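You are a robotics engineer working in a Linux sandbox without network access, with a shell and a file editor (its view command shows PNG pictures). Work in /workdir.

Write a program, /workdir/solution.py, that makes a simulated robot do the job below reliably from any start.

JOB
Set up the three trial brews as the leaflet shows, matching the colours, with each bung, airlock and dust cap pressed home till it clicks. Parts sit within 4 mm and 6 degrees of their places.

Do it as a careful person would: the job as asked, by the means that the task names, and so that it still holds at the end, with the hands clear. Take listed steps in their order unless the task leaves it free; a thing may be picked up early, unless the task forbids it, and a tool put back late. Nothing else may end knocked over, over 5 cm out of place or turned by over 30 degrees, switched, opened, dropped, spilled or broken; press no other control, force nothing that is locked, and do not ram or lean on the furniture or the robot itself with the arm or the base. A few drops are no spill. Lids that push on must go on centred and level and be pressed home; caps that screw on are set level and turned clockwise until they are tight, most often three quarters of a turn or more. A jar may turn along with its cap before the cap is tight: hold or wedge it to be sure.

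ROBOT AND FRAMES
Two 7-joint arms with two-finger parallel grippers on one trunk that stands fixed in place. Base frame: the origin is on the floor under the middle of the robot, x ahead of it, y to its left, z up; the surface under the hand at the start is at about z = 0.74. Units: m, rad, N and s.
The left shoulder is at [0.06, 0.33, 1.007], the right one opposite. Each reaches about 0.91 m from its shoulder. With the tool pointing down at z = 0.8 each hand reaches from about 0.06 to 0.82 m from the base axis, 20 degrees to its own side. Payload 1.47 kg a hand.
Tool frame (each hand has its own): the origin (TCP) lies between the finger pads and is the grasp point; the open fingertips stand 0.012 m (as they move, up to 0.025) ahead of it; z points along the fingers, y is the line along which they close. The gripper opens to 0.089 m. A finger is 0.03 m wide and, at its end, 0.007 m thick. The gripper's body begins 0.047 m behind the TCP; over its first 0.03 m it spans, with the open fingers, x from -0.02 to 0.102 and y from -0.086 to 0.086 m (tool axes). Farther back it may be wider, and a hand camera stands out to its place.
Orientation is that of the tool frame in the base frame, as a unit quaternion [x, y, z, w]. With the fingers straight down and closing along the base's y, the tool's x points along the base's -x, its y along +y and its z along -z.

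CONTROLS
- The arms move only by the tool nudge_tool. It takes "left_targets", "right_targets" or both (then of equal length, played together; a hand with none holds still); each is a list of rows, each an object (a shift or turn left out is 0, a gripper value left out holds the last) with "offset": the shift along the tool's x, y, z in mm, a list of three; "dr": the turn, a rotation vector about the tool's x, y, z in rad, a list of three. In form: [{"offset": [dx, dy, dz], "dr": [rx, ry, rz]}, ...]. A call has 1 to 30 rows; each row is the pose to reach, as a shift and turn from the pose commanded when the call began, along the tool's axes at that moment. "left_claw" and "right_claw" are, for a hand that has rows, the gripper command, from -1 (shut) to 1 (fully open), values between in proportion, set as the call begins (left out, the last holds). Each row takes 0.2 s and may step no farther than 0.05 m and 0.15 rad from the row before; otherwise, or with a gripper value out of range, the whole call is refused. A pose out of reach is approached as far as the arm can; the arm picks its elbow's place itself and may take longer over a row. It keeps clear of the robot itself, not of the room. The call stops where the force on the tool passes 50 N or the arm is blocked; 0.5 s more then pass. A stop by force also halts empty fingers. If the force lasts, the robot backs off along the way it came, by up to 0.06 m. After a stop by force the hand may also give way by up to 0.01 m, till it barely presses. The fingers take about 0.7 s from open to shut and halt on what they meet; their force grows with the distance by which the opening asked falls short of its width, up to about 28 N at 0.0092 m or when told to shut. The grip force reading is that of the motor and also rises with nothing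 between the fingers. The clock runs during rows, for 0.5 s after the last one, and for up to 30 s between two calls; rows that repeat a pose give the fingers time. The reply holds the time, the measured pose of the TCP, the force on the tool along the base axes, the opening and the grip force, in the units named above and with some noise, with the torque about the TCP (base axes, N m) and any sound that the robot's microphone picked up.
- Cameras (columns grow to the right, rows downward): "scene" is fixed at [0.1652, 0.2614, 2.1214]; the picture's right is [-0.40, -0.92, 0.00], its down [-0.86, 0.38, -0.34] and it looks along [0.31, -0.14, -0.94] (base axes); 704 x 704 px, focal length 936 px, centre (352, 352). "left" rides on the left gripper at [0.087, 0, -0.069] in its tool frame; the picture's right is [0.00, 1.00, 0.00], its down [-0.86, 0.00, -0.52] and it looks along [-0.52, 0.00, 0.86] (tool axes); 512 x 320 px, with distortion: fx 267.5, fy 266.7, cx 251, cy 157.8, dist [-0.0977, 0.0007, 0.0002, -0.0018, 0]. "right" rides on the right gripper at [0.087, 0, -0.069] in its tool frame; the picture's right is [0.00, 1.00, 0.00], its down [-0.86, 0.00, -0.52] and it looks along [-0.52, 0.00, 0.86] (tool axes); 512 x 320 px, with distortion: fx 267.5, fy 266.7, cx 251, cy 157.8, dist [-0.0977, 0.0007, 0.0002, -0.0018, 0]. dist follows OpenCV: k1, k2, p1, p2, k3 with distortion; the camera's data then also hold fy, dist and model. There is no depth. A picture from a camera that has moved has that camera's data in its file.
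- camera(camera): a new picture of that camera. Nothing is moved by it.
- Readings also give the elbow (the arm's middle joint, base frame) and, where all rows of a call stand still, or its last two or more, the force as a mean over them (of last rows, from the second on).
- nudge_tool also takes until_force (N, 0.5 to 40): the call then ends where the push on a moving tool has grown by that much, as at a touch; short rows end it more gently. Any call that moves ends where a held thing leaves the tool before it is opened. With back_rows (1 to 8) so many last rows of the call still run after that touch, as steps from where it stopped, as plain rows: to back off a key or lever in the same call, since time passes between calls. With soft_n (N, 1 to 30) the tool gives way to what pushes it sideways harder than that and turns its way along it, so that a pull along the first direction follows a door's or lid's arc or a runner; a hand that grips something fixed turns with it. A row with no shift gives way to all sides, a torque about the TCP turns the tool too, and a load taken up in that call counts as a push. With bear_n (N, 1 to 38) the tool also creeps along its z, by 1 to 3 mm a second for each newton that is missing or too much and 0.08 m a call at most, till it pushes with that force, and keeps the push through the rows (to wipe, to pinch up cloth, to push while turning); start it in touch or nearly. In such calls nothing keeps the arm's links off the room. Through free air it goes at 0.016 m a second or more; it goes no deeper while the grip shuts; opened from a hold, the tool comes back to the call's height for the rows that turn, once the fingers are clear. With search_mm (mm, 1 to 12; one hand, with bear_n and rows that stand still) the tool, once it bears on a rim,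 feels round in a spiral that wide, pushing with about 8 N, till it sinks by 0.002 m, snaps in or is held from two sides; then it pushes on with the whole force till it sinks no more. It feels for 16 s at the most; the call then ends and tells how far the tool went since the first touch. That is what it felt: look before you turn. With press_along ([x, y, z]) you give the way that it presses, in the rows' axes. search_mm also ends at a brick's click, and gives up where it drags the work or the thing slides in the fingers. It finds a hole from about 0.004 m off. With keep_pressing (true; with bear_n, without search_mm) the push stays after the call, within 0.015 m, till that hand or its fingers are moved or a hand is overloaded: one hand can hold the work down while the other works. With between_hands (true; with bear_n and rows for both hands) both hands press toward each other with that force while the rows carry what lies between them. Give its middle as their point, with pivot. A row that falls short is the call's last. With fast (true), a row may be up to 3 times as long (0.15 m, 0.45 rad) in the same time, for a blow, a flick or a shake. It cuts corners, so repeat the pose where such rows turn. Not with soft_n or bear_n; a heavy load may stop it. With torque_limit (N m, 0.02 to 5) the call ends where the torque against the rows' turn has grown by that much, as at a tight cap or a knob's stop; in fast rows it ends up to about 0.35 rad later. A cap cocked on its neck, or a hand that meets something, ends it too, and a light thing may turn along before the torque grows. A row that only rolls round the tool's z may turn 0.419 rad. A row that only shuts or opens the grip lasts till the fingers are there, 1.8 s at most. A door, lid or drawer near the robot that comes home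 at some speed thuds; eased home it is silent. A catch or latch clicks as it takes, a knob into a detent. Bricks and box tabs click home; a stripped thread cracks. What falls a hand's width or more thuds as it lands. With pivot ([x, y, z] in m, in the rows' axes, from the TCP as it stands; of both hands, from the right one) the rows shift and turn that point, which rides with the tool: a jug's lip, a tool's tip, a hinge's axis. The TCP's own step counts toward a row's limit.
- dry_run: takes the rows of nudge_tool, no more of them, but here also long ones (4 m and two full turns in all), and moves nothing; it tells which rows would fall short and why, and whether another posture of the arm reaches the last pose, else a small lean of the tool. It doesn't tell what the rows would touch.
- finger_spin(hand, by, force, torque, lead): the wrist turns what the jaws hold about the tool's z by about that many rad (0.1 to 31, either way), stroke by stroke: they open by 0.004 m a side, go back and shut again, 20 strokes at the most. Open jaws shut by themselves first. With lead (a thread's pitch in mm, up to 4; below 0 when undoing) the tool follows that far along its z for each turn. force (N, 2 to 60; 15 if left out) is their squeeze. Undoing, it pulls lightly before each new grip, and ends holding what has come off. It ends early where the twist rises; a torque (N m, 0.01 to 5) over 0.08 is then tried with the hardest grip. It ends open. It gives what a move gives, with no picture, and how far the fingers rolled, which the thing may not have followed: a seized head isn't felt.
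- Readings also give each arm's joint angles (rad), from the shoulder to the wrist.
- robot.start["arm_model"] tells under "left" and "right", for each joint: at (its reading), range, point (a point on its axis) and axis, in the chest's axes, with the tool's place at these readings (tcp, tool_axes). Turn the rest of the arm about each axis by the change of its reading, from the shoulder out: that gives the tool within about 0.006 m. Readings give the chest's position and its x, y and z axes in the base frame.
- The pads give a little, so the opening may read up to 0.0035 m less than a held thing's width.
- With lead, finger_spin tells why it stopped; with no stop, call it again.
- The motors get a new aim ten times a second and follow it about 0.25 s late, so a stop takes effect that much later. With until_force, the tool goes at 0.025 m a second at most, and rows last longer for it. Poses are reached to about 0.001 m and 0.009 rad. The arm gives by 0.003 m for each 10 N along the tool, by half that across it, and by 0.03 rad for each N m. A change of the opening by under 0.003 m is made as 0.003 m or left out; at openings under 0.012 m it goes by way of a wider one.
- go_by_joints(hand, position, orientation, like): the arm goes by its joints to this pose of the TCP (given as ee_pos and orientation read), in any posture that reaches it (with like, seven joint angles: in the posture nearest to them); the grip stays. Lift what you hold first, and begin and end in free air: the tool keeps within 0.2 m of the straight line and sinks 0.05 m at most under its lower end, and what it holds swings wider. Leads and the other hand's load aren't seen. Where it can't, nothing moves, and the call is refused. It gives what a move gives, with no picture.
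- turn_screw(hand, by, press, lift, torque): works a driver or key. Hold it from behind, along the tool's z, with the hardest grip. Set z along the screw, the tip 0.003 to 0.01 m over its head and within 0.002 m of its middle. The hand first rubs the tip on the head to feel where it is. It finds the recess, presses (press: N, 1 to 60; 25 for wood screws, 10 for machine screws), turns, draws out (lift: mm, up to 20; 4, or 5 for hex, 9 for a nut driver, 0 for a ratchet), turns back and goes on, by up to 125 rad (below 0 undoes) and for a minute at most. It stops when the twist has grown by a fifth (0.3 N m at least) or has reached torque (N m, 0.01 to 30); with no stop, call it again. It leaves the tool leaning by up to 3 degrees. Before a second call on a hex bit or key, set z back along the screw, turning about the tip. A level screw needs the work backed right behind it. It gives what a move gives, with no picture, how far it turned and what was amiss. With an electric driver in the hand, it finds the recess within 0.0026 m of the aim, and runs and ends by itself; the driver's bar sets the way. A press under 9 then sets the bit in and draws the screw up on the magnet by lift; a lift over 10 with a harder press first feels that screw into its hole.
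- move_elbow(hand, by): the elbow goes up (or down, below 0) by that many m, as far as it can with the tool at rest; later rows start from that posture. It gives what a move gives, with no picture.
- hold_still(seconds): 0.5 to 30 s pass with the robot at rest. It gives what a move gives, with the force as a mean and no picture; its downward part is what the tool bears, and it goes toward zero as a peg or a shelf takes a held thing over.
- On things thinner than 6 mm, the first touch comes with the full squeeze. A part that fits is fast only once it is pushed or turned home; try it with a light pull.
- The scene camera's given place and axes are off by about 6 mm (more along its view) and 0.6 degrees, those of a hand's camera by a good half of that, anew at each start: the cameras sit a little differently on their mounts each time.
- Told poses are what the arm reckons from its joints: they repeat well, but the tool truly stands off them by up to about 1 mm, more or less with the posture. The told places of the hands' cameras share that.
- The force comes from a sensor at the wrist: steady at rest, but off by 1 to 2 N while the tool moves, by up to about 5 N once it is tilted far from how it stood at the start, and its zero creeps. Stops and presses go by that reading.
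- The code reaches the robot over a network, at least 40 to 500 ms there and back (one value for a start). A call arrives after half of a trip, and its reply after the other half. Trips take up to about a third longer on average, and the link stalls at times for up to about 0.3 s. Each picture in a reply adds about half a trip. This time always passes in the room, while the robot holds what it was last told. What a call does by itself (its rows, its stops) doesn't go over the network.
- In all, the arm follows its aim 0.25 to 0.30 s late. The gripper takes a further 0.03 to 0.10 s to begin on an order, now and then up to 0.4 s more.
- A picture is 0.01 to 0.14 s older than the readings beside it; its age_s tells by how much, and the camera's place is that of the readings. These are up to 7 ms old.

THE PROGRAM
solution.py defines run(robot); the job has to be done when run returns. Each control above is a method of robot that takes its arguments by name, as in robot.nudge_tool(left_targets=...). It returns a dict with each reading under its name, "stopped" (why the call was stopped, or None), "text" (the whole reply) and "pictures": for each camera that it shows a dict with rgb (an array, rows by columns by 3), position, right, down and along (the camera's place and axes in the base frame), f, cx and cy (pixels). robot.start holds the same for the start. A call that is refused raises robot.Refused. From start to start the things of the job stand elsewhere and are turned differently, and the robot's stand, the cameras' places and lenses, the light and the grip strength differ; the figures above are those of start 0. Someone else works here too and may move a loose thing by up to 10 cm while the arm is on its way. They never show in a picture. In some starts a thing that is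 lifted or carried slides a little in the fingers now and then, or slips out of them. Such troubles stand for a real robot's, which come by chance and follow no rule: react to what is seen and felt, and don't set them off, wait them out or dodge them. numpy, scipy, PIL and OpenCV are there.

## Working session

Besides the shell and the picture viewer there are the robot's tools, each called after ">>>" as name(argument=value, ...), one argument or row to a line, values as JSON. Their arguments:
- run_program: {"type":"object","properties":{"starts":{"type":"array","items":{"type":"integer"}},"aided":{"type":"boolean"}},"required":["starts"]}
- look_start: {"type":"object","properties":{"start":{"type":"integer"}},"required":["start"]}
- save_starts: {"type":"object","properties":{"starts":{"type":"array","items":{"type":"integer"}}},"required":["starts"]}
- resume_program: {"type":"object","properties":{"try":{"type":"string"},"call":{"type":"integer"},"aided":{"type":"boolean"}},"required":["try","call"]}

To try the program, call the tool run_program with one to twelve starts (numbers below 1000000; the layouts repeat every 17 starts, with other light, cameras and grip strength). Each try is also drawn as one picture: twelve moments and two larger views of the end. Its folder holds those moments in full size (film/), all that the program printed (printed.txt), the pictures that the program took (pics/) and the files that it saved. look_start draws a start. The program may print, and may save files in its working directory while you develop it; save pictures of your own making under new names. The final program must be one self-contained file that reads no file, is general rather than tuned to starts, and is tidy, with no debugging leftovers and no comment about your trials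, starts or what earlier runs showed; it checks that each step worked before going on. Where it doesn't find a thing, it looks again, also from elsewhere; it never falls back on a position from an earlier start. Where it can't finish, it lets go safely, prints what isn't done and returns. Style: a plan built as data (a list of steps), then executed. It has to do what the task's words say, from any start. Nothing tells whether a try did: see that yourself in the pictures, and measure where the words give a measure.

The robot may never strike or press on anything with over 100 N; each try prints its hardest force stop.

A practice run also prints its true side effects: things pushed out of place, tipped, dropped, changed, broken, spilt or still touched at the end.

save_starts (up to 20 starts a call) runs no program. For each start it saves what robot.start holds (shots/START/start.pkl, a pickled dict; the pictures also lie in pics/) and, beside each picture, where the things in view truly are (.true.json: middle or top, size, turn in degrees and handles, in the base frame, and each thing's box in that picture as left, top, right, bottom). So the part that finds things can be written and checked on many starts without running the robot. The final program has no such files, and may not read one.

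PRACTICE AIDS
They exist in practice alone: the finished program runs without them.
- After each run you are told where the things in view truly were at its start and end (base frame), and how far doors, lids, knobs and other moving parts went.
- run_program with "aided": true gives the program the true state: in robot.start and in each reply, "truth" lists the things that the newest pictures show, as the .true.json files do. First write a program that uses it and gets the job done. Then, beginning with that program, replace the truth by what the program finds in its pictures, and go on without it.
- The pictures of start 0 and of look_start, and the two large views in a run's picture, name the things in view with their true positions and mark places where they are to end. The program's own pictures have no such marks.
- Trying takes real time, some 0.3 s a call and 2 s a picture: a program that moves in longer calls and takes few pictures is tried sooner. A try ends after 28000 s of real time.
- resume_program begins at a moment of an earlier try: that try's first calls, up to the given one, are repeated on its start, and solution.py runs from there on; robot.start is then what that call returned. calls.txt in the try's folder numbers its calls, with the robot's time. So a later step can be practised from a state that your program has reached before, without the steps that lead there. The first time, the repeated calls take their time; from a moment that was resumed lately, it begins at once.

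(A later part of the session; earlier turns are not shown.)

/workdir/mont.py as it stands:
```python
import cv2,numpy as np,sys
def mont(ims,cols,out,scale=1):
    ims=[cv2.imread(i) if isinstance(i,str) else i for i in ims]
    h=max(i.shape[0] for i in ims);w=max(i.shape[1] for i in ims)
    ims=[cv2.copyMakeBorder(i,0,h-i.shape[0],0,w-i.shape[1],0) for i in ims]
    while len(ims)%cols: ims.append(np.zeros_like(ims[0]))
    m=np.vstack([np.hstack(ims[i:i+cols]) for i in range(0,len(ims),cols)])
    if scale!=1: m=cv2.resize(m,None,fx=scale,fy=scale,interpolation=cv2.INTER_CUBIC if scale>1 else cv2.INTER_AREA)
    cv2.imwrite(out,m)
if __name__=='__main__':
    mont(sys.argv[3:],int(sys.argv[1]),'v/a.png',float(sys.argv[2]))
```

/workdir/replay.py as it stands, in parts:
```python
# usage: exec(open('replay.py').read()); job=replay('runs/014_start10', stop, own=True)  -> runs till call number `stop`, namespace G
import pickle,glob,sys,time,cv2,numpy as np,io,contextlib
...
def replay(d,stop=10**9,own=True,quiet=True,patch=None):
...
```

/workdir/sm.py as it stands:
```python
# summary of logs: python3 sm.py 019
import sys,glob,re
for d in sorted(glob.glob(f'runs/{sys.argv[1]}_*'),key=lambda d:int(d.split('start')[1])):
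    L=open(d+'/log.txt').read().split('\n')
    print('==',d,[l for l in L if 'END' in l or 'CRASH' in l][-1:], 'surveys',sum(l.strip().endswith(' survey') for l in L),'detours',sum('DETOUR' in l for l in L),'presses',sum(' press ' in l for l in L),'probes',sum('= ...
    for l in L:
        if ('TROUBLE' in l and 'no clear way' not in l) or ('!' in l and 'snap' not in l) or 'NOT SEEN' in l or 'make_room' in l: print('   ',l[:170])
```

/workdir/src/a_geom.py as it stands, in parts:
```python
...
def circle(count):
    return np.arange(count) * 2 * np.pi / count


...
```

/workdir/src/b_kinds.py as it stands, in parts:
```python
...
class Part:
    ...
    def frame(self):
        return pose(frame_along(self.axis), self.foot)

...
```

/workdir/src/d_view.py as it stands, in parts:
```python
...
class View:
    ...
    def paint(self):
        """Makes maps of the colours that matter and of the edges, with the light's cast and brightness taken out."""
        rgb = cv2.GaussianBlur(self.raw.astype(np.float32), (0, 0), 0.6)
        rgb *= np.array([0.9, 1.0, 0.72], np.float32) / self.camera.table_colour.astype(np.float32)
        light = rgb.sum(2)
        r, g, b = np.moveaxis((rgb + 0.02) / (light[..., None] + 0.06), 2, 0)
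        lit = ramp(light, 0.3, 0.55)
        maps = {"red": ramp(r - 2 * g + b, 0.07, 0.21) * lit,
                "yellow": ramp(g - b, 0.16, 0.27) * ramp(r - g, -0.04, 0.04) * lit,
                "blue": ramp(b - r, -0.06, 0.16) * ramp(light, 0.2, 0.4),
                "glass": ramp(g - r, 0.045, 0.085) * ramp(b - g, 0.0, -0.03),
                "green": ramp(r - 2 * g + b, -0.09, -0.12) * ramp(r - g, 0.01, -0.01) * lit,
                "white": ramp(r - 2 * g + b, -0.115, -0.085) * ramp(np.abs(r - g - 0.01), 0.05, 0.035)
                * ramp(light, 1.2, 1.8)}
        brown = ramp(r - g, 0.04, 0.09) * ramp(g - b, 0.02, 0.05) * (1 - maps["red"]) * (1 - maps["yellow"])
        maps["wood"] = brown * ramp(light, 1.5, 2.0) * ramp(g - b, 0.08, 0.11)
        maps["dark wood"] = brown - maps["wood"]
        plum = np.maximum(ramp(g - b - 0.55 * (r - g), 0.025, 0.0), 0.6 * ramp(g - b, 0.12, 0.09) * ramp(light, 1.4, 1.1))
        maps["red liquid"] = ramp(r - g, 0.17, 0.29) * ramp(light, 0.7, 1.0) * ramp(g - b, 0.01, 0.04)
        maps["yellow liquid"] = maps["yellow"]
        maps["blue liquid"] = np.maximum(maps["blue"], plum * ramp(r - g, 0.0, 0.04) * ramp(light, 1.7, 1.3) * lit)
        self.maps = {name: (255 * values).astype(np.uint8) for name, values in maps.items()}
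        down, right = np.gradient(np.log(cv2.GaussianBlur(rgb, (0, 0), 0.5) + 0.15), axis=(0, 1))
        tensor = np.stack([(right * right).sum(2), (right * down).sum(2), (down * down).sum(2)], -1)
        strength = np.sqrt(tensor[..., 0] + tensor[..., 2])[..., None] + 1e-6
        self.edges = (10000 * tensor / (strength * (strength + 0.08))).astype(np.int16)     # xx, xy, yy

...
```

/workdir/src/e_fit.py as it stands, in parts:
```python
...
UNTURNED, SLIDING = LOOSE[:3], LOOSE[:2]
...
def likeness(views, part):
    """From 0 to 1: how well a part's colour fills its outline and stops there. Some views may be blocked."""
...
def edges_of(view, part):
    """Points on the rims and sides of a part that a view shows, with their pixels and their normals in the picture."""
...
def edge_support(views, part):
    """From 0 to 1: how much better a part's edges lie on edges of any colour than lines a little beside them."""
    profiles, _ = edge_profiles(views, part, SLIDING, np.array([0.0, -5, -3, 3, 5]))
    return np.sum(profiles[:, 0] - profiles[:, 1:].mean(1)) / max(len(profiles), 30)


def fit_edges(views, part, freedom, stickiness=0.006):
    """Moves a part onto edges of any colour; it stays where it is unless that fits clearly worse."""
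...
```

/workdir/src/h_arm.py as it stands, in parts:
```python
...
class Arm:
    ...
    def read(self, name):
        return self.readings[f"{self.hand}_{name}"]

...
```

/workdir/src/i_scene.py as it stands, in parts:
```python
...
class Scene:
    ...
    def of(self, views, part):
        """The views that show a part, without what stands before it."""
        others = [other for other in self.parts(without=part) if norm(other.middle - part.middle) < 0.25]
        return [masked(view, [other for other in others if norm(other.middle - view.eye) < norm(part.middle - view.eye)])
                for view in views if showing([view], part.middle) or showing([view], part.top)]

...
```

>>> run_program(
  starts=[2,3,6,7,8,11],
  aided=true,
)

```text
start 2: the program ran to its end; ended at 916 s after 729 calls; force stops 0; side effects: none; picture: runs/019_start2/film.png
truly, at the start (base frame, m): bottle holder middle [0.58, 0.042, 0.76], turned -155.0 degrees; trial bottle middle [0.682, 0.326, 0.817], turned -102.0 degrees; trial bottle middle [0.825, 0.211, 0.769], turned 98.0 degrees; trial bottle middle [0.569, 0.485, 0.769], turned -180.0 degrees; bored bung middle [0.666, -0.391, 0.764], turned -92.0 degrees; airlock middle [0.764, -0.09, 0.755], turned 88.0 degrees; dust cap middle [0.673, -0.322, 0.756], turned -92.0 degrees; bored bung middle [0.545, -0.254, 0.754], turned -112.0 degrees; airlock middle [0.699, -0.455, 0.759], turned -152.0 degrees; dust cap middle [0.65, -0.216, 0.756], turned 48.0 degrees; bored bung middle [0.619, -0.302, 0.764], turned -82.0 degrees; airlock middle [0.838, -0.285, 0.755], turned -12.0 degrees; dust cap middle [0.714, -0.258, 0.756], turned -2.0 degrees; bottle board middle [0.623, 0.293, 0.745],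 turned -87.0 degrees; airlock board middle [0.678, -0.322, 0.756], turned -92.0 degrees
truly, at the end (base frame, m): bottle holder middle [0.58, 0.043, 0.76], turned -155.0 degrees; trial bottle middle [0.662, 0.082, 0.821], turned -117.0 degrees; trial bottle middle [0.58, 0.043, 0.821], turned -69.0 degrees; trial bottle middle [0.499, 0.005, 0.821], turned -164.0 degrees; bored bung middle [0.662, 0.082, 0.889], turned 30.0 degrees; airlock middle [0.663, 0.082, 0.919], turned 10.0 degrees; dust cap middle [0.663, 0.082, 0.954], turned -94.0 degrees; bored bung middle [0.58, 0.043, 0.889], turned -81.0 degrees; airlock middle [0.58, 0.043, 0.919], turned -136.0 degrees; dust cap middle [0.58, 0.043, 0.954], turned 122.0 degrees; bored bung middle [0.499, 0.005, 0.889], turned -54.0 degrees; airlock middle [0.499, 0.005, 0.919], turned 4.0 degrees; dust cap middle [0.499, 0.005, 0.954], turned 28.0 degrees

start 3: the program ran to its end; ended at 1847 s after 1093 calls; force stops 1, the hardest at 50 N; side effects: none; picture: runs/019_start3/film.png
truly, at the start (base frame, m): bottle holder middle [0.674, -0.069, 0.76], turned -96.0 degrees; trial bottle middle [0.7, 0.326, 0.817], turned 81.0 degrees; trial bottle middle [0.69, 0.09, 0.801], turned 174.0 degrees; trial bottle middle [0.625, 0.239, 0.817], turned -14.0 degrees; bored bung middle [0.591, -0.447, 0.755], turned -98.0 degrees; airlock middle [0.899, -0.271, 0.754], turned -179.0 degrees; dust cap middle [0.709, -0.345, 0.756], turned -136.0 degrees; bored bung middle [0.62, -0.292, 0.764], turned 134.0 degrees; airlock middle [0.803, -0.36, 0.788], turned -90.0 degrees; dust cap middle [0.73, -0.416, 0.756], turned -24.0 degrees; bored bung middle [0.664, -0.403, 0.764], turned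 -85.0 degrees; airlock middle [0.769, -0.498, 0.758], turned -32.0 degrees; dust cap middle [0.733, -0.267, 0.756], turned -113.0 degrees
truly, at the end (base frame, m): bottle holder middle [0.675, -0.068, 0.76], turned -96.0 degrees; trial bottle middle [0.686, 0.022, 0.821], turned 50.0 degrees; trial bottle middle [0.675, -0.068, 0.821], turned 165.0 degrees; trial bottle middle [0.665, -0.158, 0.821], turned -61.0 degrees; bored bung middle [0.686, 0.022, 0.889], turned 23.0 degrees; airlock middle [0.686, 0.022, 0.919], turned 120.0 degrees; dust cap middle [0.686, 0.022, 0.954], turned -61.0 degrees; bored bung middle [0.675, -0.068, 0.889], turned 164.0 degrees; airlock middle [0.675, -0.068, 0.919], turned -58.0 degrees; dust cap middle [0.675, -0.068, 0.954], turned -8.0 degrees; bored bung middle [0.718, 0.197, 0.764], turned -118.0 degrees; airlock middle [0.769, -0.498, 0.758], turned -32.0 degrees; dust cap middle [0.733, -0.267, 0.756], turned -113.0 degrees
Not done: seat the blue bung; there is no way to take the blue bung
Not done: seat the blue airlock
Not done: seat the blue dust cap
Not done: check the blue brew

start 6: the program ran to its end; ended at 815 s after 605 calls; force stops 0; side effects: none; picture: runs/019_start6/film.png
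truly, at the start (base frame, m): bottle holder middle [0.497, 0.052, 0.76], turned -139.0 degrees; trial bottle middle [0.697, 0.32, 0.817], turned 24.0 degrees; trial bottle middle [0.551, 0.251, 0.817], turned -94.0 degrees; trial bottle middle [0.436, 0.383, 0.769], turned -101.0 degrees; bored bung middle [0.529, -0.359, 0.764], turned 12.0 degrees; airlock middle [0.695, -0.198, 0.788], turned -87.0 degrees; dust cap middle [0.606, -0.271, 0.756], turned -120.0 degrees; bored bung middle [0.521, -0.177, 0.764], turned -175.0 degrees; airlock middle [0.751, -0.267, 0.775], turned -70.0 degrees; dust cap middle [0.623, -0.346, 0.756], turned -87.0 degrees; bored bung middle [0.69, -0.133, 0.755], turned 3.0 degrees; airlock middle [0.703, -0.341, 0.788], turned -87.0 degrees; dust cap middle [0.596, -0.169, 0.756], turned -92.0 degrees; bottle board middle [0.617, 0.341, 0.745], turned -99.0 degrees; gingham napkin middle [0.626, -0.568, 0.761], its own corners [[0.591, -0.517, 0.74], [0.537, -0.589, 0.74], [0.736, -0.666, 0.74], [0.697, -0.499, 0.74]], 32% lying open
truly, at the end (base frame, m): bottle holder middle [0.496, 0.052, 0.76], turned -139.0 degrees; trial bottle middle [0.565, 0.11, 0.821], turned -20.0 degrees; trial bottle middle [0.497, 0.053, 0.821], turned -110.0 degrees; trial bottle middle [0.429, -0.007, 0.821], turned 125.0 degrees; bored bung middle [0.565, 0.11, 0.889], turned 72.0 degrees; airlock middle [0.565, 0.11, 0.919], turned -57.0 degrees; dust cap middle [0.565, 0.11, 0.954], turned -107.0 degrees; bored bung middle [0.497, 0.053, 0.889], turned -159.0 degrees; airlock middle [0.497, 0.053, 0.919], turned 66.0 degrees; dust cap middle [0.497, 0.053, 0.954], turned -58.0 degrees; bored bung middle [0.429, -0.007, 0.889], turned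 44.0 degrees; airlock middle [0.429, -0.007, 0.919], turned -14.0 degrees; dust cap middle [0.429, -0.007, 0.954], turned -93.0 degrees

start 7: the program ran to its end; ended at 1180 s after 667 calls; force stops 0; side effects: none; picture: runs/019_start7/film.png
truly, at the start (base frame, m): bottle holder middle [0.542, 0.01, 0.76], turned -61.0 degrees; trial bottle middle [0.614, 0.326, 0.817], turned 99.0 degrees; trial bottle middle [0.485, 0.231, 0.817], turned -33.0 degrees; trial bottle middle [0.444, 0.511, 0.769], turned 15.0 degrees; bored bung middle [0.488, -0.366, 0.764], turned -80.0 degrees; airlock middle [0.741, -0.198, 0.755], turned -177.0 degrees; dust cap middle [0.566, -0.28, 0.756], turned 144.0 degrees; bored bung middle [0.464, -0.224, 0.764], turned -80.0 degrees; airlock middle [0.72, -0.307, 0.754], turned -171.0 degrees; dust cap middle [0.589, -0.376, 0.756], turned 97.0 degrees; bored bung middle [0.504, -0.298, 0.764], turned -163.0 degrees; airlock middle [0.692, -0.427, 0.754], turned 102.0 degrees; dust cap middle [0.511, -0.199, 0.756], turned -154.0 degrees; airlock board middle [0.55, -0.283, 0.756], turned -80.0 degrees; bottle board middle [0.52, 0.328, 0.745], turned -73.0 degrees
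truly, at the end (base frame, m): bottle holder middle [0.542, 0.01, 0.76], turned -61.0 degrees; trial bottle middle [0.5, 0.089, 0.821], turned 69.0 degrees; trial bottle middle [0.543, 0.01, 0.821], turned -45.0 degrees; trial bottle middle [0.587, -0.068, 0.821], turned 21.0 degrees; bored bung middle [0.5, 0.089, 0.889], turned -50.0 degrees; airlock middle [0.5, 0.089, 0.919], turned 176.0 degrees; dust cap middle [0.5, 0.089, 0.954], turned -103.0 degrees; bored bung middle [0.543, 0.01, 0.889], turned -57.0 degrees; airlock middle [0.543, 0.011, 0.919], turned 65.0 degrees; dust cap middle [0.544, 0.011, 0.954], turned 121.0 degrees; bored bung middle [0.587, -0.068, 0.889], turned -156.0 degrees; airlock middle [0.587, -0.068, 0.919], turned 135.0 degrees; dust cap middle [0.587, -0.068, 0.954], turned -128.0 degrees

start 8: the program ran to its end; ended at 1077 s after 839 calls; force stops 0; side effects: none; picture: runs/019_start8/film.png
truly, at the start (base frame, m): bottle holder middle [0.612, 0.065, 0.76], turned -158.0 degrees; trial bottle middle [0.459, 0.327, 0.769], turned -90.0 degrees; trial bottle middle [0.696, 0.245, 0.817], turned 71.0 degrees; trial bottle middle [0.64, 0.544, 0.769], turned 4.0 degrees; bored bung middle [0.549, -0.313, 0.755], turned -88.0 degrees; airlock middle [0.775, -0.161, 0.788], turned -84.0 degrees; dust cap middle [0.617, -0.275, 0.756], turned 172.0 degrees; bored bung middle [0.517, -0.18, 0.754], turned -87.0 degrees; airlock middle [0.836, -0.224, 0.754], turned 4.0 degrees; dust cap middle [0.656, -0.358, 0.756], turned -137.0 degrees; bored bung middle [0.542, -0.244, 0.755], turned -91.0 degrees; airlock middle [0.835, -0.308, 0.754], turned 177.0 degrees; dust cap middle [0.676, -0.187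, 0.756], turned -94.0 degrees; bottle board middle [0.668, 0.34, 0.745], turned -90.0 degrees
truly, at the end (base frame, m): bottle holder middle [0.612, 0.067, 0.76], turned -157.0 degrees; trial bottle middle [0.696, 0.102, 0.821], turned 84.0 degrees; trial bottle middle [0.613, 0.068, 0.821], turned 58.0 degrees; trial bottle middle [0.529, 0.033, 0.821], turned 33.0 degrees; bored bung middle [0.696, 0.102, 0.889], turned -177.0 degrees; airlock middle [0.696, 0.103, 0.919], turned -84.0 degrees; dust cap middle [0.696, 0.103, 0.954], turned 180.0 degrees; bored bung middle [0.613, 0.068, 0.889], turned -22.0 degrees; airlock middle [0.613, 0.067, 0.919], turned 94.0 degrees; dust cap middle [0.613, 0.067, 0.954], turned -15.0 degrees; bored bung middle [0.529, 0.033, 0.889], turned -114.0 degrees; airlock middle [0.529, 0.033, 0.919], turned 151.0 degrees; dust cap middle [0.529, 0.033, 0.954], turned -67.0 degrees

start 11: the program ran to its end; ended at 942 s after 739 calls; force stops 0; side effects: none; picture: runs/019_start11/film.png
truly, at the start (base frame, m): bottle holder middle [0.591, -0.053, 0.76], turned 177.0 degrees; trial bottle middle [0.591, 0.197, 0.817], turned -82.0 degrees; trial bottle middle [0.646, 0.023, 0.797], turned 154.0 degrees; trial bottle middle [0.5, 0.201, 0.817], turned 142.0 degrees; bored bung middle [0.476, -0.464, 0.764], turned -101.0 degrees; airlock middle [0.557, -0.312, 0.765], turned 82.0 degrees; dust cap middle [0.484, -0.349, 0.756], turned -79.0 degrees; bored bung middle [0.42, -0.518, 0.754], turned 124.0 degrees; airlock middle [0.616, -0.498, 0.765], turned -153.0 degrees; dust cap middle [0.56, -0.511, 0.756], turned 54.0 degrees; bored bung middle [0.603, -0.427, 0.764], turned 117.0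 degrees; airlock middle [0.71, -0.527, 0.755], turned -36.0 degrees; dust cap middle [0.535, -0.422, 0.756], turned -122.0 degrees; airlock board middle [0.578, -0.41, 0.756], turned -90.0 degrees; bottle board middle [0.542, 0.19, 0.745], turned -82.0 degrees; gingham napkin middle [0.576, -0.718, 0.761], its own corners [[0.541, -0.667, 0.74], [0.487, -0.739, 0.74], [0.686, -0.816, 0.74], [0.647, -0.649, 0.74]], 32% lying open
truly, at the end (base frame, m): bottle holder middle [0.592, -0.053, 0.76], turned 177.0 degrees; trial bottle middle [0.682, -0.058, 0.821], turned -83.0 degrees; trial bottle middle [0.593, -0.053, 0.821], turned -172.0 degrees; trial bottle middle [0.503, -0.047, 0.821], turned 112.0 degrees; airlock middle [0.682, -0.058, 0.919], turned -76.0 degrees; dust cap middle [0.682, -0.058, 0.954], turned -104.0 degrees; airlock middle [0.593, -0.053, 0.919], turned -11.0 degrees; dust cap middle [0.593, -0.053, 0.954], turned 133.0 degrees; bored bung middle [0.503, -0.047, 0.889], turned 160.0 degrees; airlock middle [0.503, -0.047, 0.919], turned 68.0 degrees; dust cap middle [0.503, -0.047, 0.954], turned -61.0 degrees
```

```bash
cd /workdir; python3 sm.py 019; grep -n "place blue bung" runs/019_start3/log.txt | head -2; awk '/place blue bung/{f=1} f' runs/019_start3/log.txt | head -70 | cut -c1-200
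```

```text
== runs/019_start2 [' 725   916 END cpu 103 MB 259'] surveys 1 detours 1 presses 0 probes 33
     520   671  TROUBLE in take : the yellow airlock is no longer where it was
== runs/019_start3 ['1092  1847 END cpu 363 MB 280'] surveys 14 detours 1 presses 1 probes 9
     178   284  = fit_brew NOT SEEN
     178   284  = fit_brew NOT SEEN
     178   284  TROUBLE in insert : the holder is not where it was
     220   351  TROUBLE in survey : the holder is not in sight
     254   418  TROUBLE in survey : the holder is not in sight
     319   563  = fit_brew NOT SEEN
     319   563  = fit_brew NOT SEEN
     319   563  TROUBLE in insert : the holder is not where it was
     319   563   TROUBLE in replan : there is no way to set down the blue bung
     319   563   TROUBLE in replan : there is no way to set down the blue bung
     319   563   TROUBLE in replan : there is no way to set down the blue bung
     359   627  TROUBLE in survey : the holder is not in sight
     387   686  TROUBLE in survey : the holder is not in sight
     423   762  TROUBLE in survey : the holder is not in sight
     457   835  TROUBLE in survey : the holder is not in sight
     487   900  TROUBLE in survey : the holder is not in sight
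     632  1137  = fit_brew NOT SEEN
     632  1137  = fit_brew NOT SEEN
     632  1137  TROUBLE in insert : the holder is not where it was
     632  1137   TROUBLE in replan : there is no way to set down the blue bung
     632  1137   TROUBLE in replan : there is no way to set down the blue bung
     632  1137   TROUBLE in replan : there is no way to set down the blue bung
     671  1201  TROUBLE in survey : the holder is not in sight
     712  1287  TROUBLE in prepare : the red bung is no longer where it was
     748  1343  TROUBLE in survey : the holder is not in sight
     792  1439  make_room blue bung
     792  1439   TROUBLE in make_room : there is no way to take the blue bung
     800  1450  make_room blue bung
     800  1450   TROUBLE in make_room : there is no way to take the blue bung
     853  1523  make_room blue bung
     853  1523   TROUBLE in make_room : there is no way to take the blue bung
     861  1534  make_room blue bung
     861  1534   TROUBLE in make_room : there is no way to take the blue bung
== runs/019_start6 [' 604   814 END cpu 102 MB 263'] surveys 1 detours 0 presses 0 probes 13
     434   595  TROUBLE in take : the red dust cap is no longer where it was
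== runs/019_start7 [' 666  1180 END cpu 101 MB 266'] surveys 1 detours 1 presses 1 probes 12
     372   676  TROUBLE in take : the yellow airlock is no longer where it was
== runs/019_start8 [' 838  1077 END cpu 109 MB 287'] surveys 1 detours 2 presses 1 probes 44
     351   485  TROUBLE in take : the fingers missed the blue airlock
     678   876  TROUBLE in take : the red dust cap is no longer where it was
== runs/019_start11 [' 739   942 END cpu 102 MB 262'] surveys 1 detours 2 presses 2 probes 23
     484   633  TROUBLE in take : the yellow airlock is no longer where it was
48: 290   497 place blue bung
98: 600  1096 place blue bung
 290   497 place blue bung
 300   539  = prepare blue bung at [0.663, -0.404, 0.764] lean 0.0 az 0 | ERR [-0.7, -0.9, 0.0] tilt 0 cred 1.54  0.3 r fam(0.014, 30, 1) c1.1(h0.8) lean30 az60 op46
 311   553  = look_past blue bung at [0.664, -0.403, 0.839] lean 2.4 az 62 | ERR [0.5, -1.3, 0.0] tilt 1 in hand [-14.8, 1.0, 28.5] [ 0.535  0.    -0.845] gap 0.0237
 311   553  = take gap 0.0237 in hand [-14.8, 1.0, 28.5] [ 0.535  0.    -0.845]
 311   553  = replan r fam() c0.2(h0.0) lean32 az45 op45
 315   559  = look_past blue bung at [0.638, 0.052, 0.894] lean 0.2 az 90 | ERR [1.0, -0.7, 1.0] tilt 2 in hand [-14.9, 0.9, 28.4] [ 0.535  0.    -0.845] gap 0.0237
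 319   563  = look_past blue bung at [0.631, 0.171, 0.894] lean 0.3 az 82 | ERR [0.6, -0.7, 0.2] tilt 2 in hand [-14.9, 0.9, 28.4] [ 0.536  0.    -0.844] gap 0.0237
 319   563  = fit_brew NOT SEEN
 319   563  = fit_brew NOT SEEN
 319   563  TROUBLE in insert : the holder is not where it was
 319   563 recover 
 319   563  set_aside 
 319   563   TROUBLE in replan : there is no way to set down the blue bung
 319   563  set_aside 
 319   563   TROUBLE in replan : there is no way to set down the blue bung
 319   563  set_aside 
 319   563   TROUBLE in replan : there is no way to set down the blue bung
 322   573 survey 
 359   627  TROUBLE in survey : the holder is not in sight
 359   627 recover 
 359   627 survey 
 387   686  TROUBLE in survey : the holder is not in sight
 387   686 recover 
 387   686 survey 
 423   762  TROUBLE in survey : the holder is not in sight
 423   762 recover 
 423   762 survey 
 457   835  TROUBLE in survey : the holder is not in sight
 457   835 recover 
 457   835 survey 
 487   900  TROUBLE in survey : the holder is not in sight
 487   900 recover 
 487   900 survey 
 523   976 = survey missing [] cam [[0.9, 0.5, 4.0, 0.7, 0.6, 5.5], [2.0, 1.7, -0.7, 0.7, -3.7, -0.3]]
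 523   976 place yellow bung
 533  1013  = prepare yellow bung at [0.619, -0.293, 0.764] lean 0.0 az 0 | ERR [-0.8, -0.8, 0.0] tilt 0 cred 1.39  -0.1 r fam(0.014, 15, 1) c0.7(h0.6) lean15 az-30 op46
 545  1028  = look_past yellow bung at [0.619, -0.294, 0.839] lean 2.0 az 150 | ERR [-1.0, -0.8, 1.0] tilt 0 in hand [-4.0, 1.0, 29.0] [ 0.218 -0.    -0.976] gap 0.025
 545  1028  = take gap 0.0250 in hand [-4.0, 1.0, 29.0] [ 0.218 -0.    -0.976]
 545  1028  = replan r fam() c0.1(h0.0) lean13 az-0 op46
 548  1032  = look_past yellow bung at [0.633, -0.131, 0.895] lean 0.1 az 74 | ERR [-0.4, -1.3, 0.7] tilt 2 in hand [-4.0, 1.0, 29.0] [ 0.217 -0.    -0.976] gap 0.025
 553  1039  = look_past yellow bung at [0.632, -0.01, 0.894] lean 0.1 az 141 | ERR [-0.7, -1.2, 0.5] tilt 2 in hand [-4.0, 0.9, 29.0] [ 0.215 -0.    -0.977] gap 0.025
 553  1039  = fit_brew yellow bottle at [0.673, -0.07, 0.822] lean 0.2 az -89 | ERR [-1.1, -0.7, 0.5] tilt 0 cred 0.98
 558  1048  = probe 3.8 off [1.1, -0.4] F [0.4, -0.3, -0.3]
 571  1061  = push off [1.1, 0.5, -6.2] F [1.6, 0.7, 4.9] clicked False
 573  1062  = look_past yellow bung at [0.673, -0.069, 0.892] lean 1.9 az -176 | ERR [-1.1, -1.1, -0.7] tilt 2 in hand [-2.1, 1.0, 19.7] [ 0.17  -0.    -0.986] gap 0.0307
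 575  1065 press yellow bung
 584  1075  = fit_brew yellow bottle at [0.674, -0.07, 0.822] lean 0.1 az 150 | ERR [-0.2, -0.9, 0.5] tilt 0 cred 1.07
 584  1075  = examine yellow bung at [0.674, -0.07, 0.894] lean 0.8 az -38 | ERR [0.0, -0.9, 0.5] tilt 3
 598  1094  ! stopped in row 1 (right hand): the force on the tool passed its limit at 50 N (the readings are from after the stop); the commanded pose is now the measured one snap
 599  1095  = push off [-0.1, 0.4, 0.3] F [-0.7, 0.1, 0.9] clicked True
 600  1096 place blue bung
 611  1111  = prepare blue bung at [0.63, 0.172, 0.764] lean 0.0 az 0 | ERR [-0.4, -0.9, 0.0] tilt 0 cred 1.43  0.3 l fam(0.014, 15, 1) c1.1(h0.8) lean15 az0 op46
 623  1128  = look_past blue bung at [0.629, 0.171, 0.837] lean 2.1 az 15 | ERR [-1.0, -1.3, -2.4] tilt 1 in hand [7.5, 0.9, 28.8] [ 0.29  -0.    -0.957] gap 0.0243
 623  1128  = take gap 0.0243 in hand [7.5, 0.9, 28.8] [ 0.29  -0.    -0.957]
 623  1128  = replan l fam() c0.1(h0.0) lean17 az-15 op45
 627  1132  = look_past blue bung at [0.641, 0.061, 0.894] lean 0.1 az -145 | ERR [-0.5, -1.1, -2.2] tilt 2 in hand [7.4, 0.9, 28.7] [ 0.291 -0.    -0.957] gap 0.0243
 632  1137  = look_past blue bung at [0.718, 0.196, 0.894] lean 0.2 az 21 | ERR [-1.1, -1.5, -2.6] tilt 2 in hand [7.4, 0.8, 28.7] [ 0.291 -0.    -0.957] gap 0.0243
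 632  1137  = fit_brew NOT SEEN
 632  1137  = fit_brew NOT SEEN
 632  1137  TROUBLE in insert : the holder is not where it was
 632  1137 recover 
 632  1137  set_aside 
 632  1137   TROUBLE in replan : there is no way to set down the blue bung
 632  1137  set_aside 
 632  1137   TROUBLE in replan : there is no way to set down the blue bung
 632  1137  set_aside 
 632  1137   TROUBLE in replan : there is no way to set down the blue bung
 635  1147 survey 
 671  1201  TROUBLE in survey : the holder is not in sight
 671  1201 recover 
```

```bash
cd /workdir && sed -n 1,47p runs/019_start3/log.txt | cut -c1-210; python3 mont.py 3 1 $(ls runs/019_start3/pics/*.png | sed -n '4,9p')
```

```text
   0     0 survey 
  39    59 = survey missing [] cam [[0.9, 0.5, 4.0, 0.7, 0.6, 5.5], [2.0, 1.7, -0.7, 0.7, -3.7, -0.3]]
  39    59 place yellow bottle
  48   100  = prepare yellow bottle at [0.689, 0.089, 0.8] lean 55.0 az -87 | ERR [-0.9, -0.5, -1.0] tilt 55 cred 1.46  -0.0 l fam(0.04, 60, 1) c0.5(h0.3) lean5 az-87 op74
  60   116  = look_past yellow bottle at [0.688, 0.089, 0.875] lean 54.6 az -87 | ERR [-0.8, -1.2, 0.0] tilt 55 in hand [-2.2, 1.0, 7.4] [ 0.865 -0.    -0.502] gap 0.0576
  60   116  = take gap 0.0576 in hand [-2.2, 1.0, 7.4] [ 0.865 -0.    -0.502]
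  60   116  = replan l fam() c0.4(h0.0) lean60 az-90 op75
  64   120  = look_past yellow bottle at [0.764, 0.009, 0.897] lean 0.1 az -146 | ERR [-0.3, -1.0, 0.7] tilt 1 in hand [-2.3, 0.9, 7.3] [ 0.864 -0.    -0.504] gap 0.0576
  68   125  = look_past yellow bottle at [0.583, 0.049, 0.861] lean 0.5 az 103 | ERR [-0.5, -1.2, 0.4] tilt 0 in hand [-2.2, 0.9, 7.4] [ 0.863 -0.    -0.505] gap 0.0576
  74   135  = probe 25.2 off [-0.4, -0.3] F [-0.1, 0.7, -4.1]
  76   137 place red bottle
  86   152  = prepare red bottle at [0.7, 0.325, 0.818] lean 0.0 az 0 | ERR [-0.1, -1.0, 0.5] tilt 0 cred 1.06  -0.7 l fam(0.116, 15, 1) c0.1(h0.0) lean15 az30 op48
  97   167  = look_past red bottle at [0.7, 0.324, 0.892] lean 0.3 az 67 | ERR [-0.1, -0.7, 0.4] tilt 0 in hand [-15.0, 0.1, 67.5] [ 0.259  0.    -0.966] gap 0.0314
  97   167  = take gap 0.0314 in hand [-15.0, 0.1, 67.5] [ 0.259  0.    -0.966]
  97   167  = replan l fam() c0.1(h0.0) lean15 az-0 op48
 101   173  = look_past red bottle at [0.564, -0.011, 0.862] lean 0.3 az -149 | ERR [-0.1, -0.1, 0.3] tilt 1 in hand [-14.6, 0.4, 67.6] [ 0.251  0.    -0.968] gap 0.0314
 104   176  = look_past red bottle at [0.564, -0.07, 0.861] lean 0.3 az -150 | ERR [0.1, -0.3, 0.3] tilt 1 in hand [-14.5, 0.4, 67.7] [ 0.251  0.    -0.968] gap 0.0314
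 110   188  = probe 25.9 off [0.5, -0.2] F [0.8, -0.2, -2.2]
 112   191 place blue bottle
 121   203  = prepare blue bottle at [0.624, 0.238, 0.818] lean 0.0 az 0 | ERR [-0.8, -1.3, 0.5] tilt 0 cred 1.18  -0.5 l fam(0.116, 30, 1) c0.3(h0.1) lean30 az15 op48
 132   218  = look_past blue bottle at [0.625, 0.237, 0.893] lean 0.9 az -151 | ERR [0.3, -0.7, 0.6] tilt 1 in hand [-29.1, 0.6, 63.7] [ 0.486 -0.    -0.874] gap 0.0317
 132   218  = take gap 0.0317 in hand [-29.1, 0.6, 63.7] [ 0.486 -0.    -0.874]
 132   218  = replan l fam() c0.2(h0.0) lean29 az-30 op49
 136   224  = look_past blue bottle at [0.561, -0.1, 0.861] lean 0.8 az 149 | ERR [0.2, -1.4, 0.2] tilt 1 in hand [-28.3, 0.7, 64.2] [ 0.475  0.    -0.88 ] gap 0.0317
 139   227  = look_past blue bottle at [0.55, -0.199, 0.896] lean 0.8 az 148 | ERR [0.1, -1.5, 0.3] tilt 1 in hand [-28.4, 0.7, 64.1] [ 0.475 -0.    -0.88 ] gap 0.0317
 145   238  = probe 25.5 off [0.7, -0.2] F [0.0, -0.3, -1.8]
 147   241 place red bung
 158   260  = prepare red bung at [0.589, -0.447, 0.756] lean 87.1 az 172 | ERR [-2.0, -0.3, 0.8] tilt 90 cred 1.46  0.8 r fam(0.014, 90, -1) c1.3(h1.1) lean3 az172 op46
 169   274  = look_past red bung at [0.59, -0.449, 0.831] lean 89.7 az 172 | ERR [-1.0, -1.3, 0.7] tilt 90 in hand [19.9, 1.0, 17.3] [-0.999 -0.     0.046] gap 0.0243
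 169   274  = take gap 0.0243 in hand [19.9, 1.0, 17.3] [-0.999 -0.     0.046]
 169   274  = replan r fam() c0.5(h0.0) lean93 az-30 op45
 174   280  = look_past red bung at [0.614, 0.06, 0.894] lean 0.2 az -29 | ERR [0.4, 1.5, 1.5] tilt 1 in hand [20.0, 0.9, 17.2] [-0.999 -0.     0.048] gap 0.0243
 178   284  = look_past red bung at [0.714, 0.071, 0.895] lean 0.2 az -27 | ERR [0.6, 1.4, 1.7] tilt 1 in hand [20.0, 0.8, 17.2] [-0.999 -0.     0.048] gap 0.0243
 178   284  = fit_brew NOT SEEN
 178   284  = fit_brew NOT SEEN
 178   284  TROUBLE in insert : the holder is not where it was
 178   284 recover 
 178   284  set_aside 
 178   284   = replan r fam() c0.3(h0.0) lean3 az-150 op45
 183   296 survey 
 220   351  TROUBLE in survey : the holder is not in sight
 220   351 recover 
 220   351 survey 
 254   418  TROUBLE in survey : the holder is not in sight
 254   418 recover 
 254   418 survey 
 290   497 = survey missing [] cam [[0.9, 0.5, 4.0, 0.7, 0.6, 5.5], [2.0, 1.7, -0.7, 0.7, -3.7, -0.3]]
```

View /workdir/v/a.png

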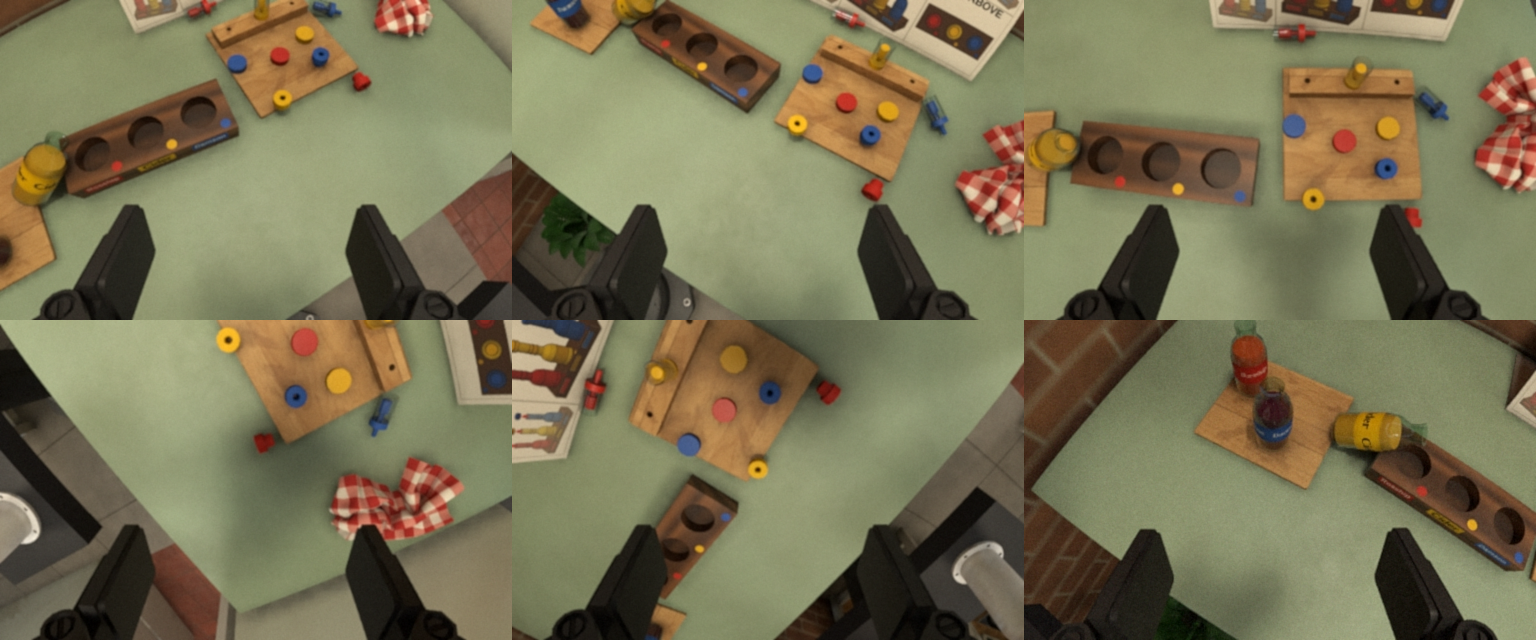

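```bash
cd /workdir && cat > q.py <<'E'
exec(open('replay.py').read())
KEEP=[]
def patch():
    inner=Scene.fit_brew
    def f(self,views,brew):
        r=inner(self,views,brew);KEEP.append((views,brew,r,self.holder));return r
    Scene.fit_brew=f
job=replay('runs/019_start3',179,patch=patch)
import inspect
for views,brew,r,h in KEEP:
    near=job.scene.of(views,brew)
    print(brew.middle,h.frame[:3,3],len(near),likeness(near,brew),edge_support(near,brew))
views,brew,r,h=KEEP[0]
near=job.scene.of(views,brew)
rocking = np.c_[np.eye(3)[:2] * brew.kind.height / 2, np.eye(3)[:2]]
b = fit_edges(near, brew, np.vstack([0.1 * SLIDING, 0.02 * UNTURNED[2:], 0.02 * rocking]))
print(b.middle,likeness(near,b),edge_support(near,b))
ims=[]
for v in near:
    im=v.raw[...,::-1].copy()
    _,px,_=edges_of(v,b)
    for p in px: cv2.circle(im,tuple(p.round().astype(int)),0,(0,255,0))
    ims+=[im,cv2.cvtColor((v.maps['red liquid']*(0.4+0.6*v.open)).astype(np.uint8),cv2.COLOR_GRAY2BGR)]
mont(ims,2,'v/a.png',1.4)
E
python3 q.py
```

```text
Traceback (most recent call last):
  File "/workdir/q.py", line 13, in <module>
    views,brew,r,h=KEEP[0]
                   ~~~~^^^
IndexError: list index out of range
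```

View /workdir/v/a.png

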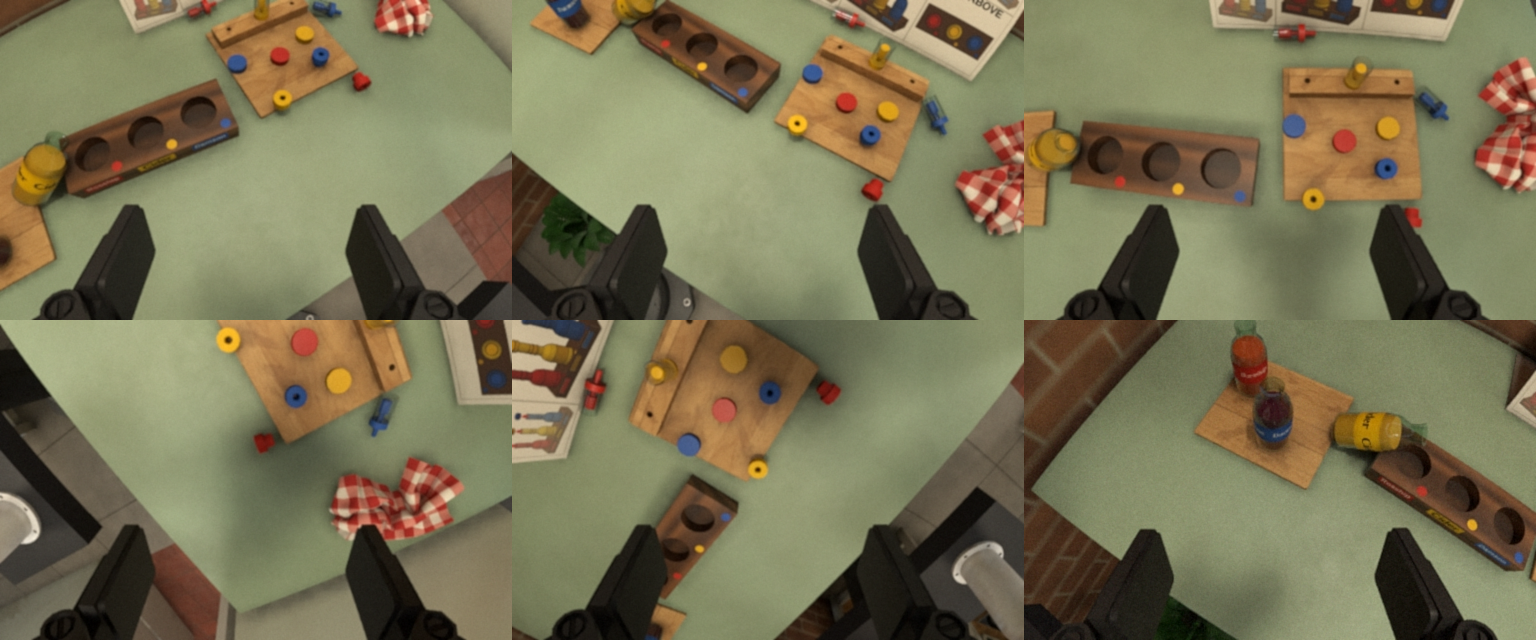

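```bash
cd /workdir && wc -l src/*.py && ls
```

```text
   118 src/a_geom.py
   226 src/b_kinds.py
    86 src/c_kin.py
   201 src/d_view.py
   190 src/e_fit.py
   142 src/f_find.py
   130 src/g_parts.py
   200 src/h_arm.py
   138 src/i_scene.py
   175 src/j_plan.py
   425 src/k_job.py
  2031 total
build.py
cal.pkl
data.py
dev_tail.py
dev_traces.py
ed.py
exp1.py
exp2.py
exp_lib.py
fing.py
fits.pkl
gtb.pkl
inhand.py
model10.py
mont.py
o0.txt
o1.txt
pics
probe.py
pts.pkl
px.pkl
q.py
replay.py
runs
shots
sm.py
solution.py
src
start0
t.py
t2.py
t3.py
tplan.py
tscene.py
v
```

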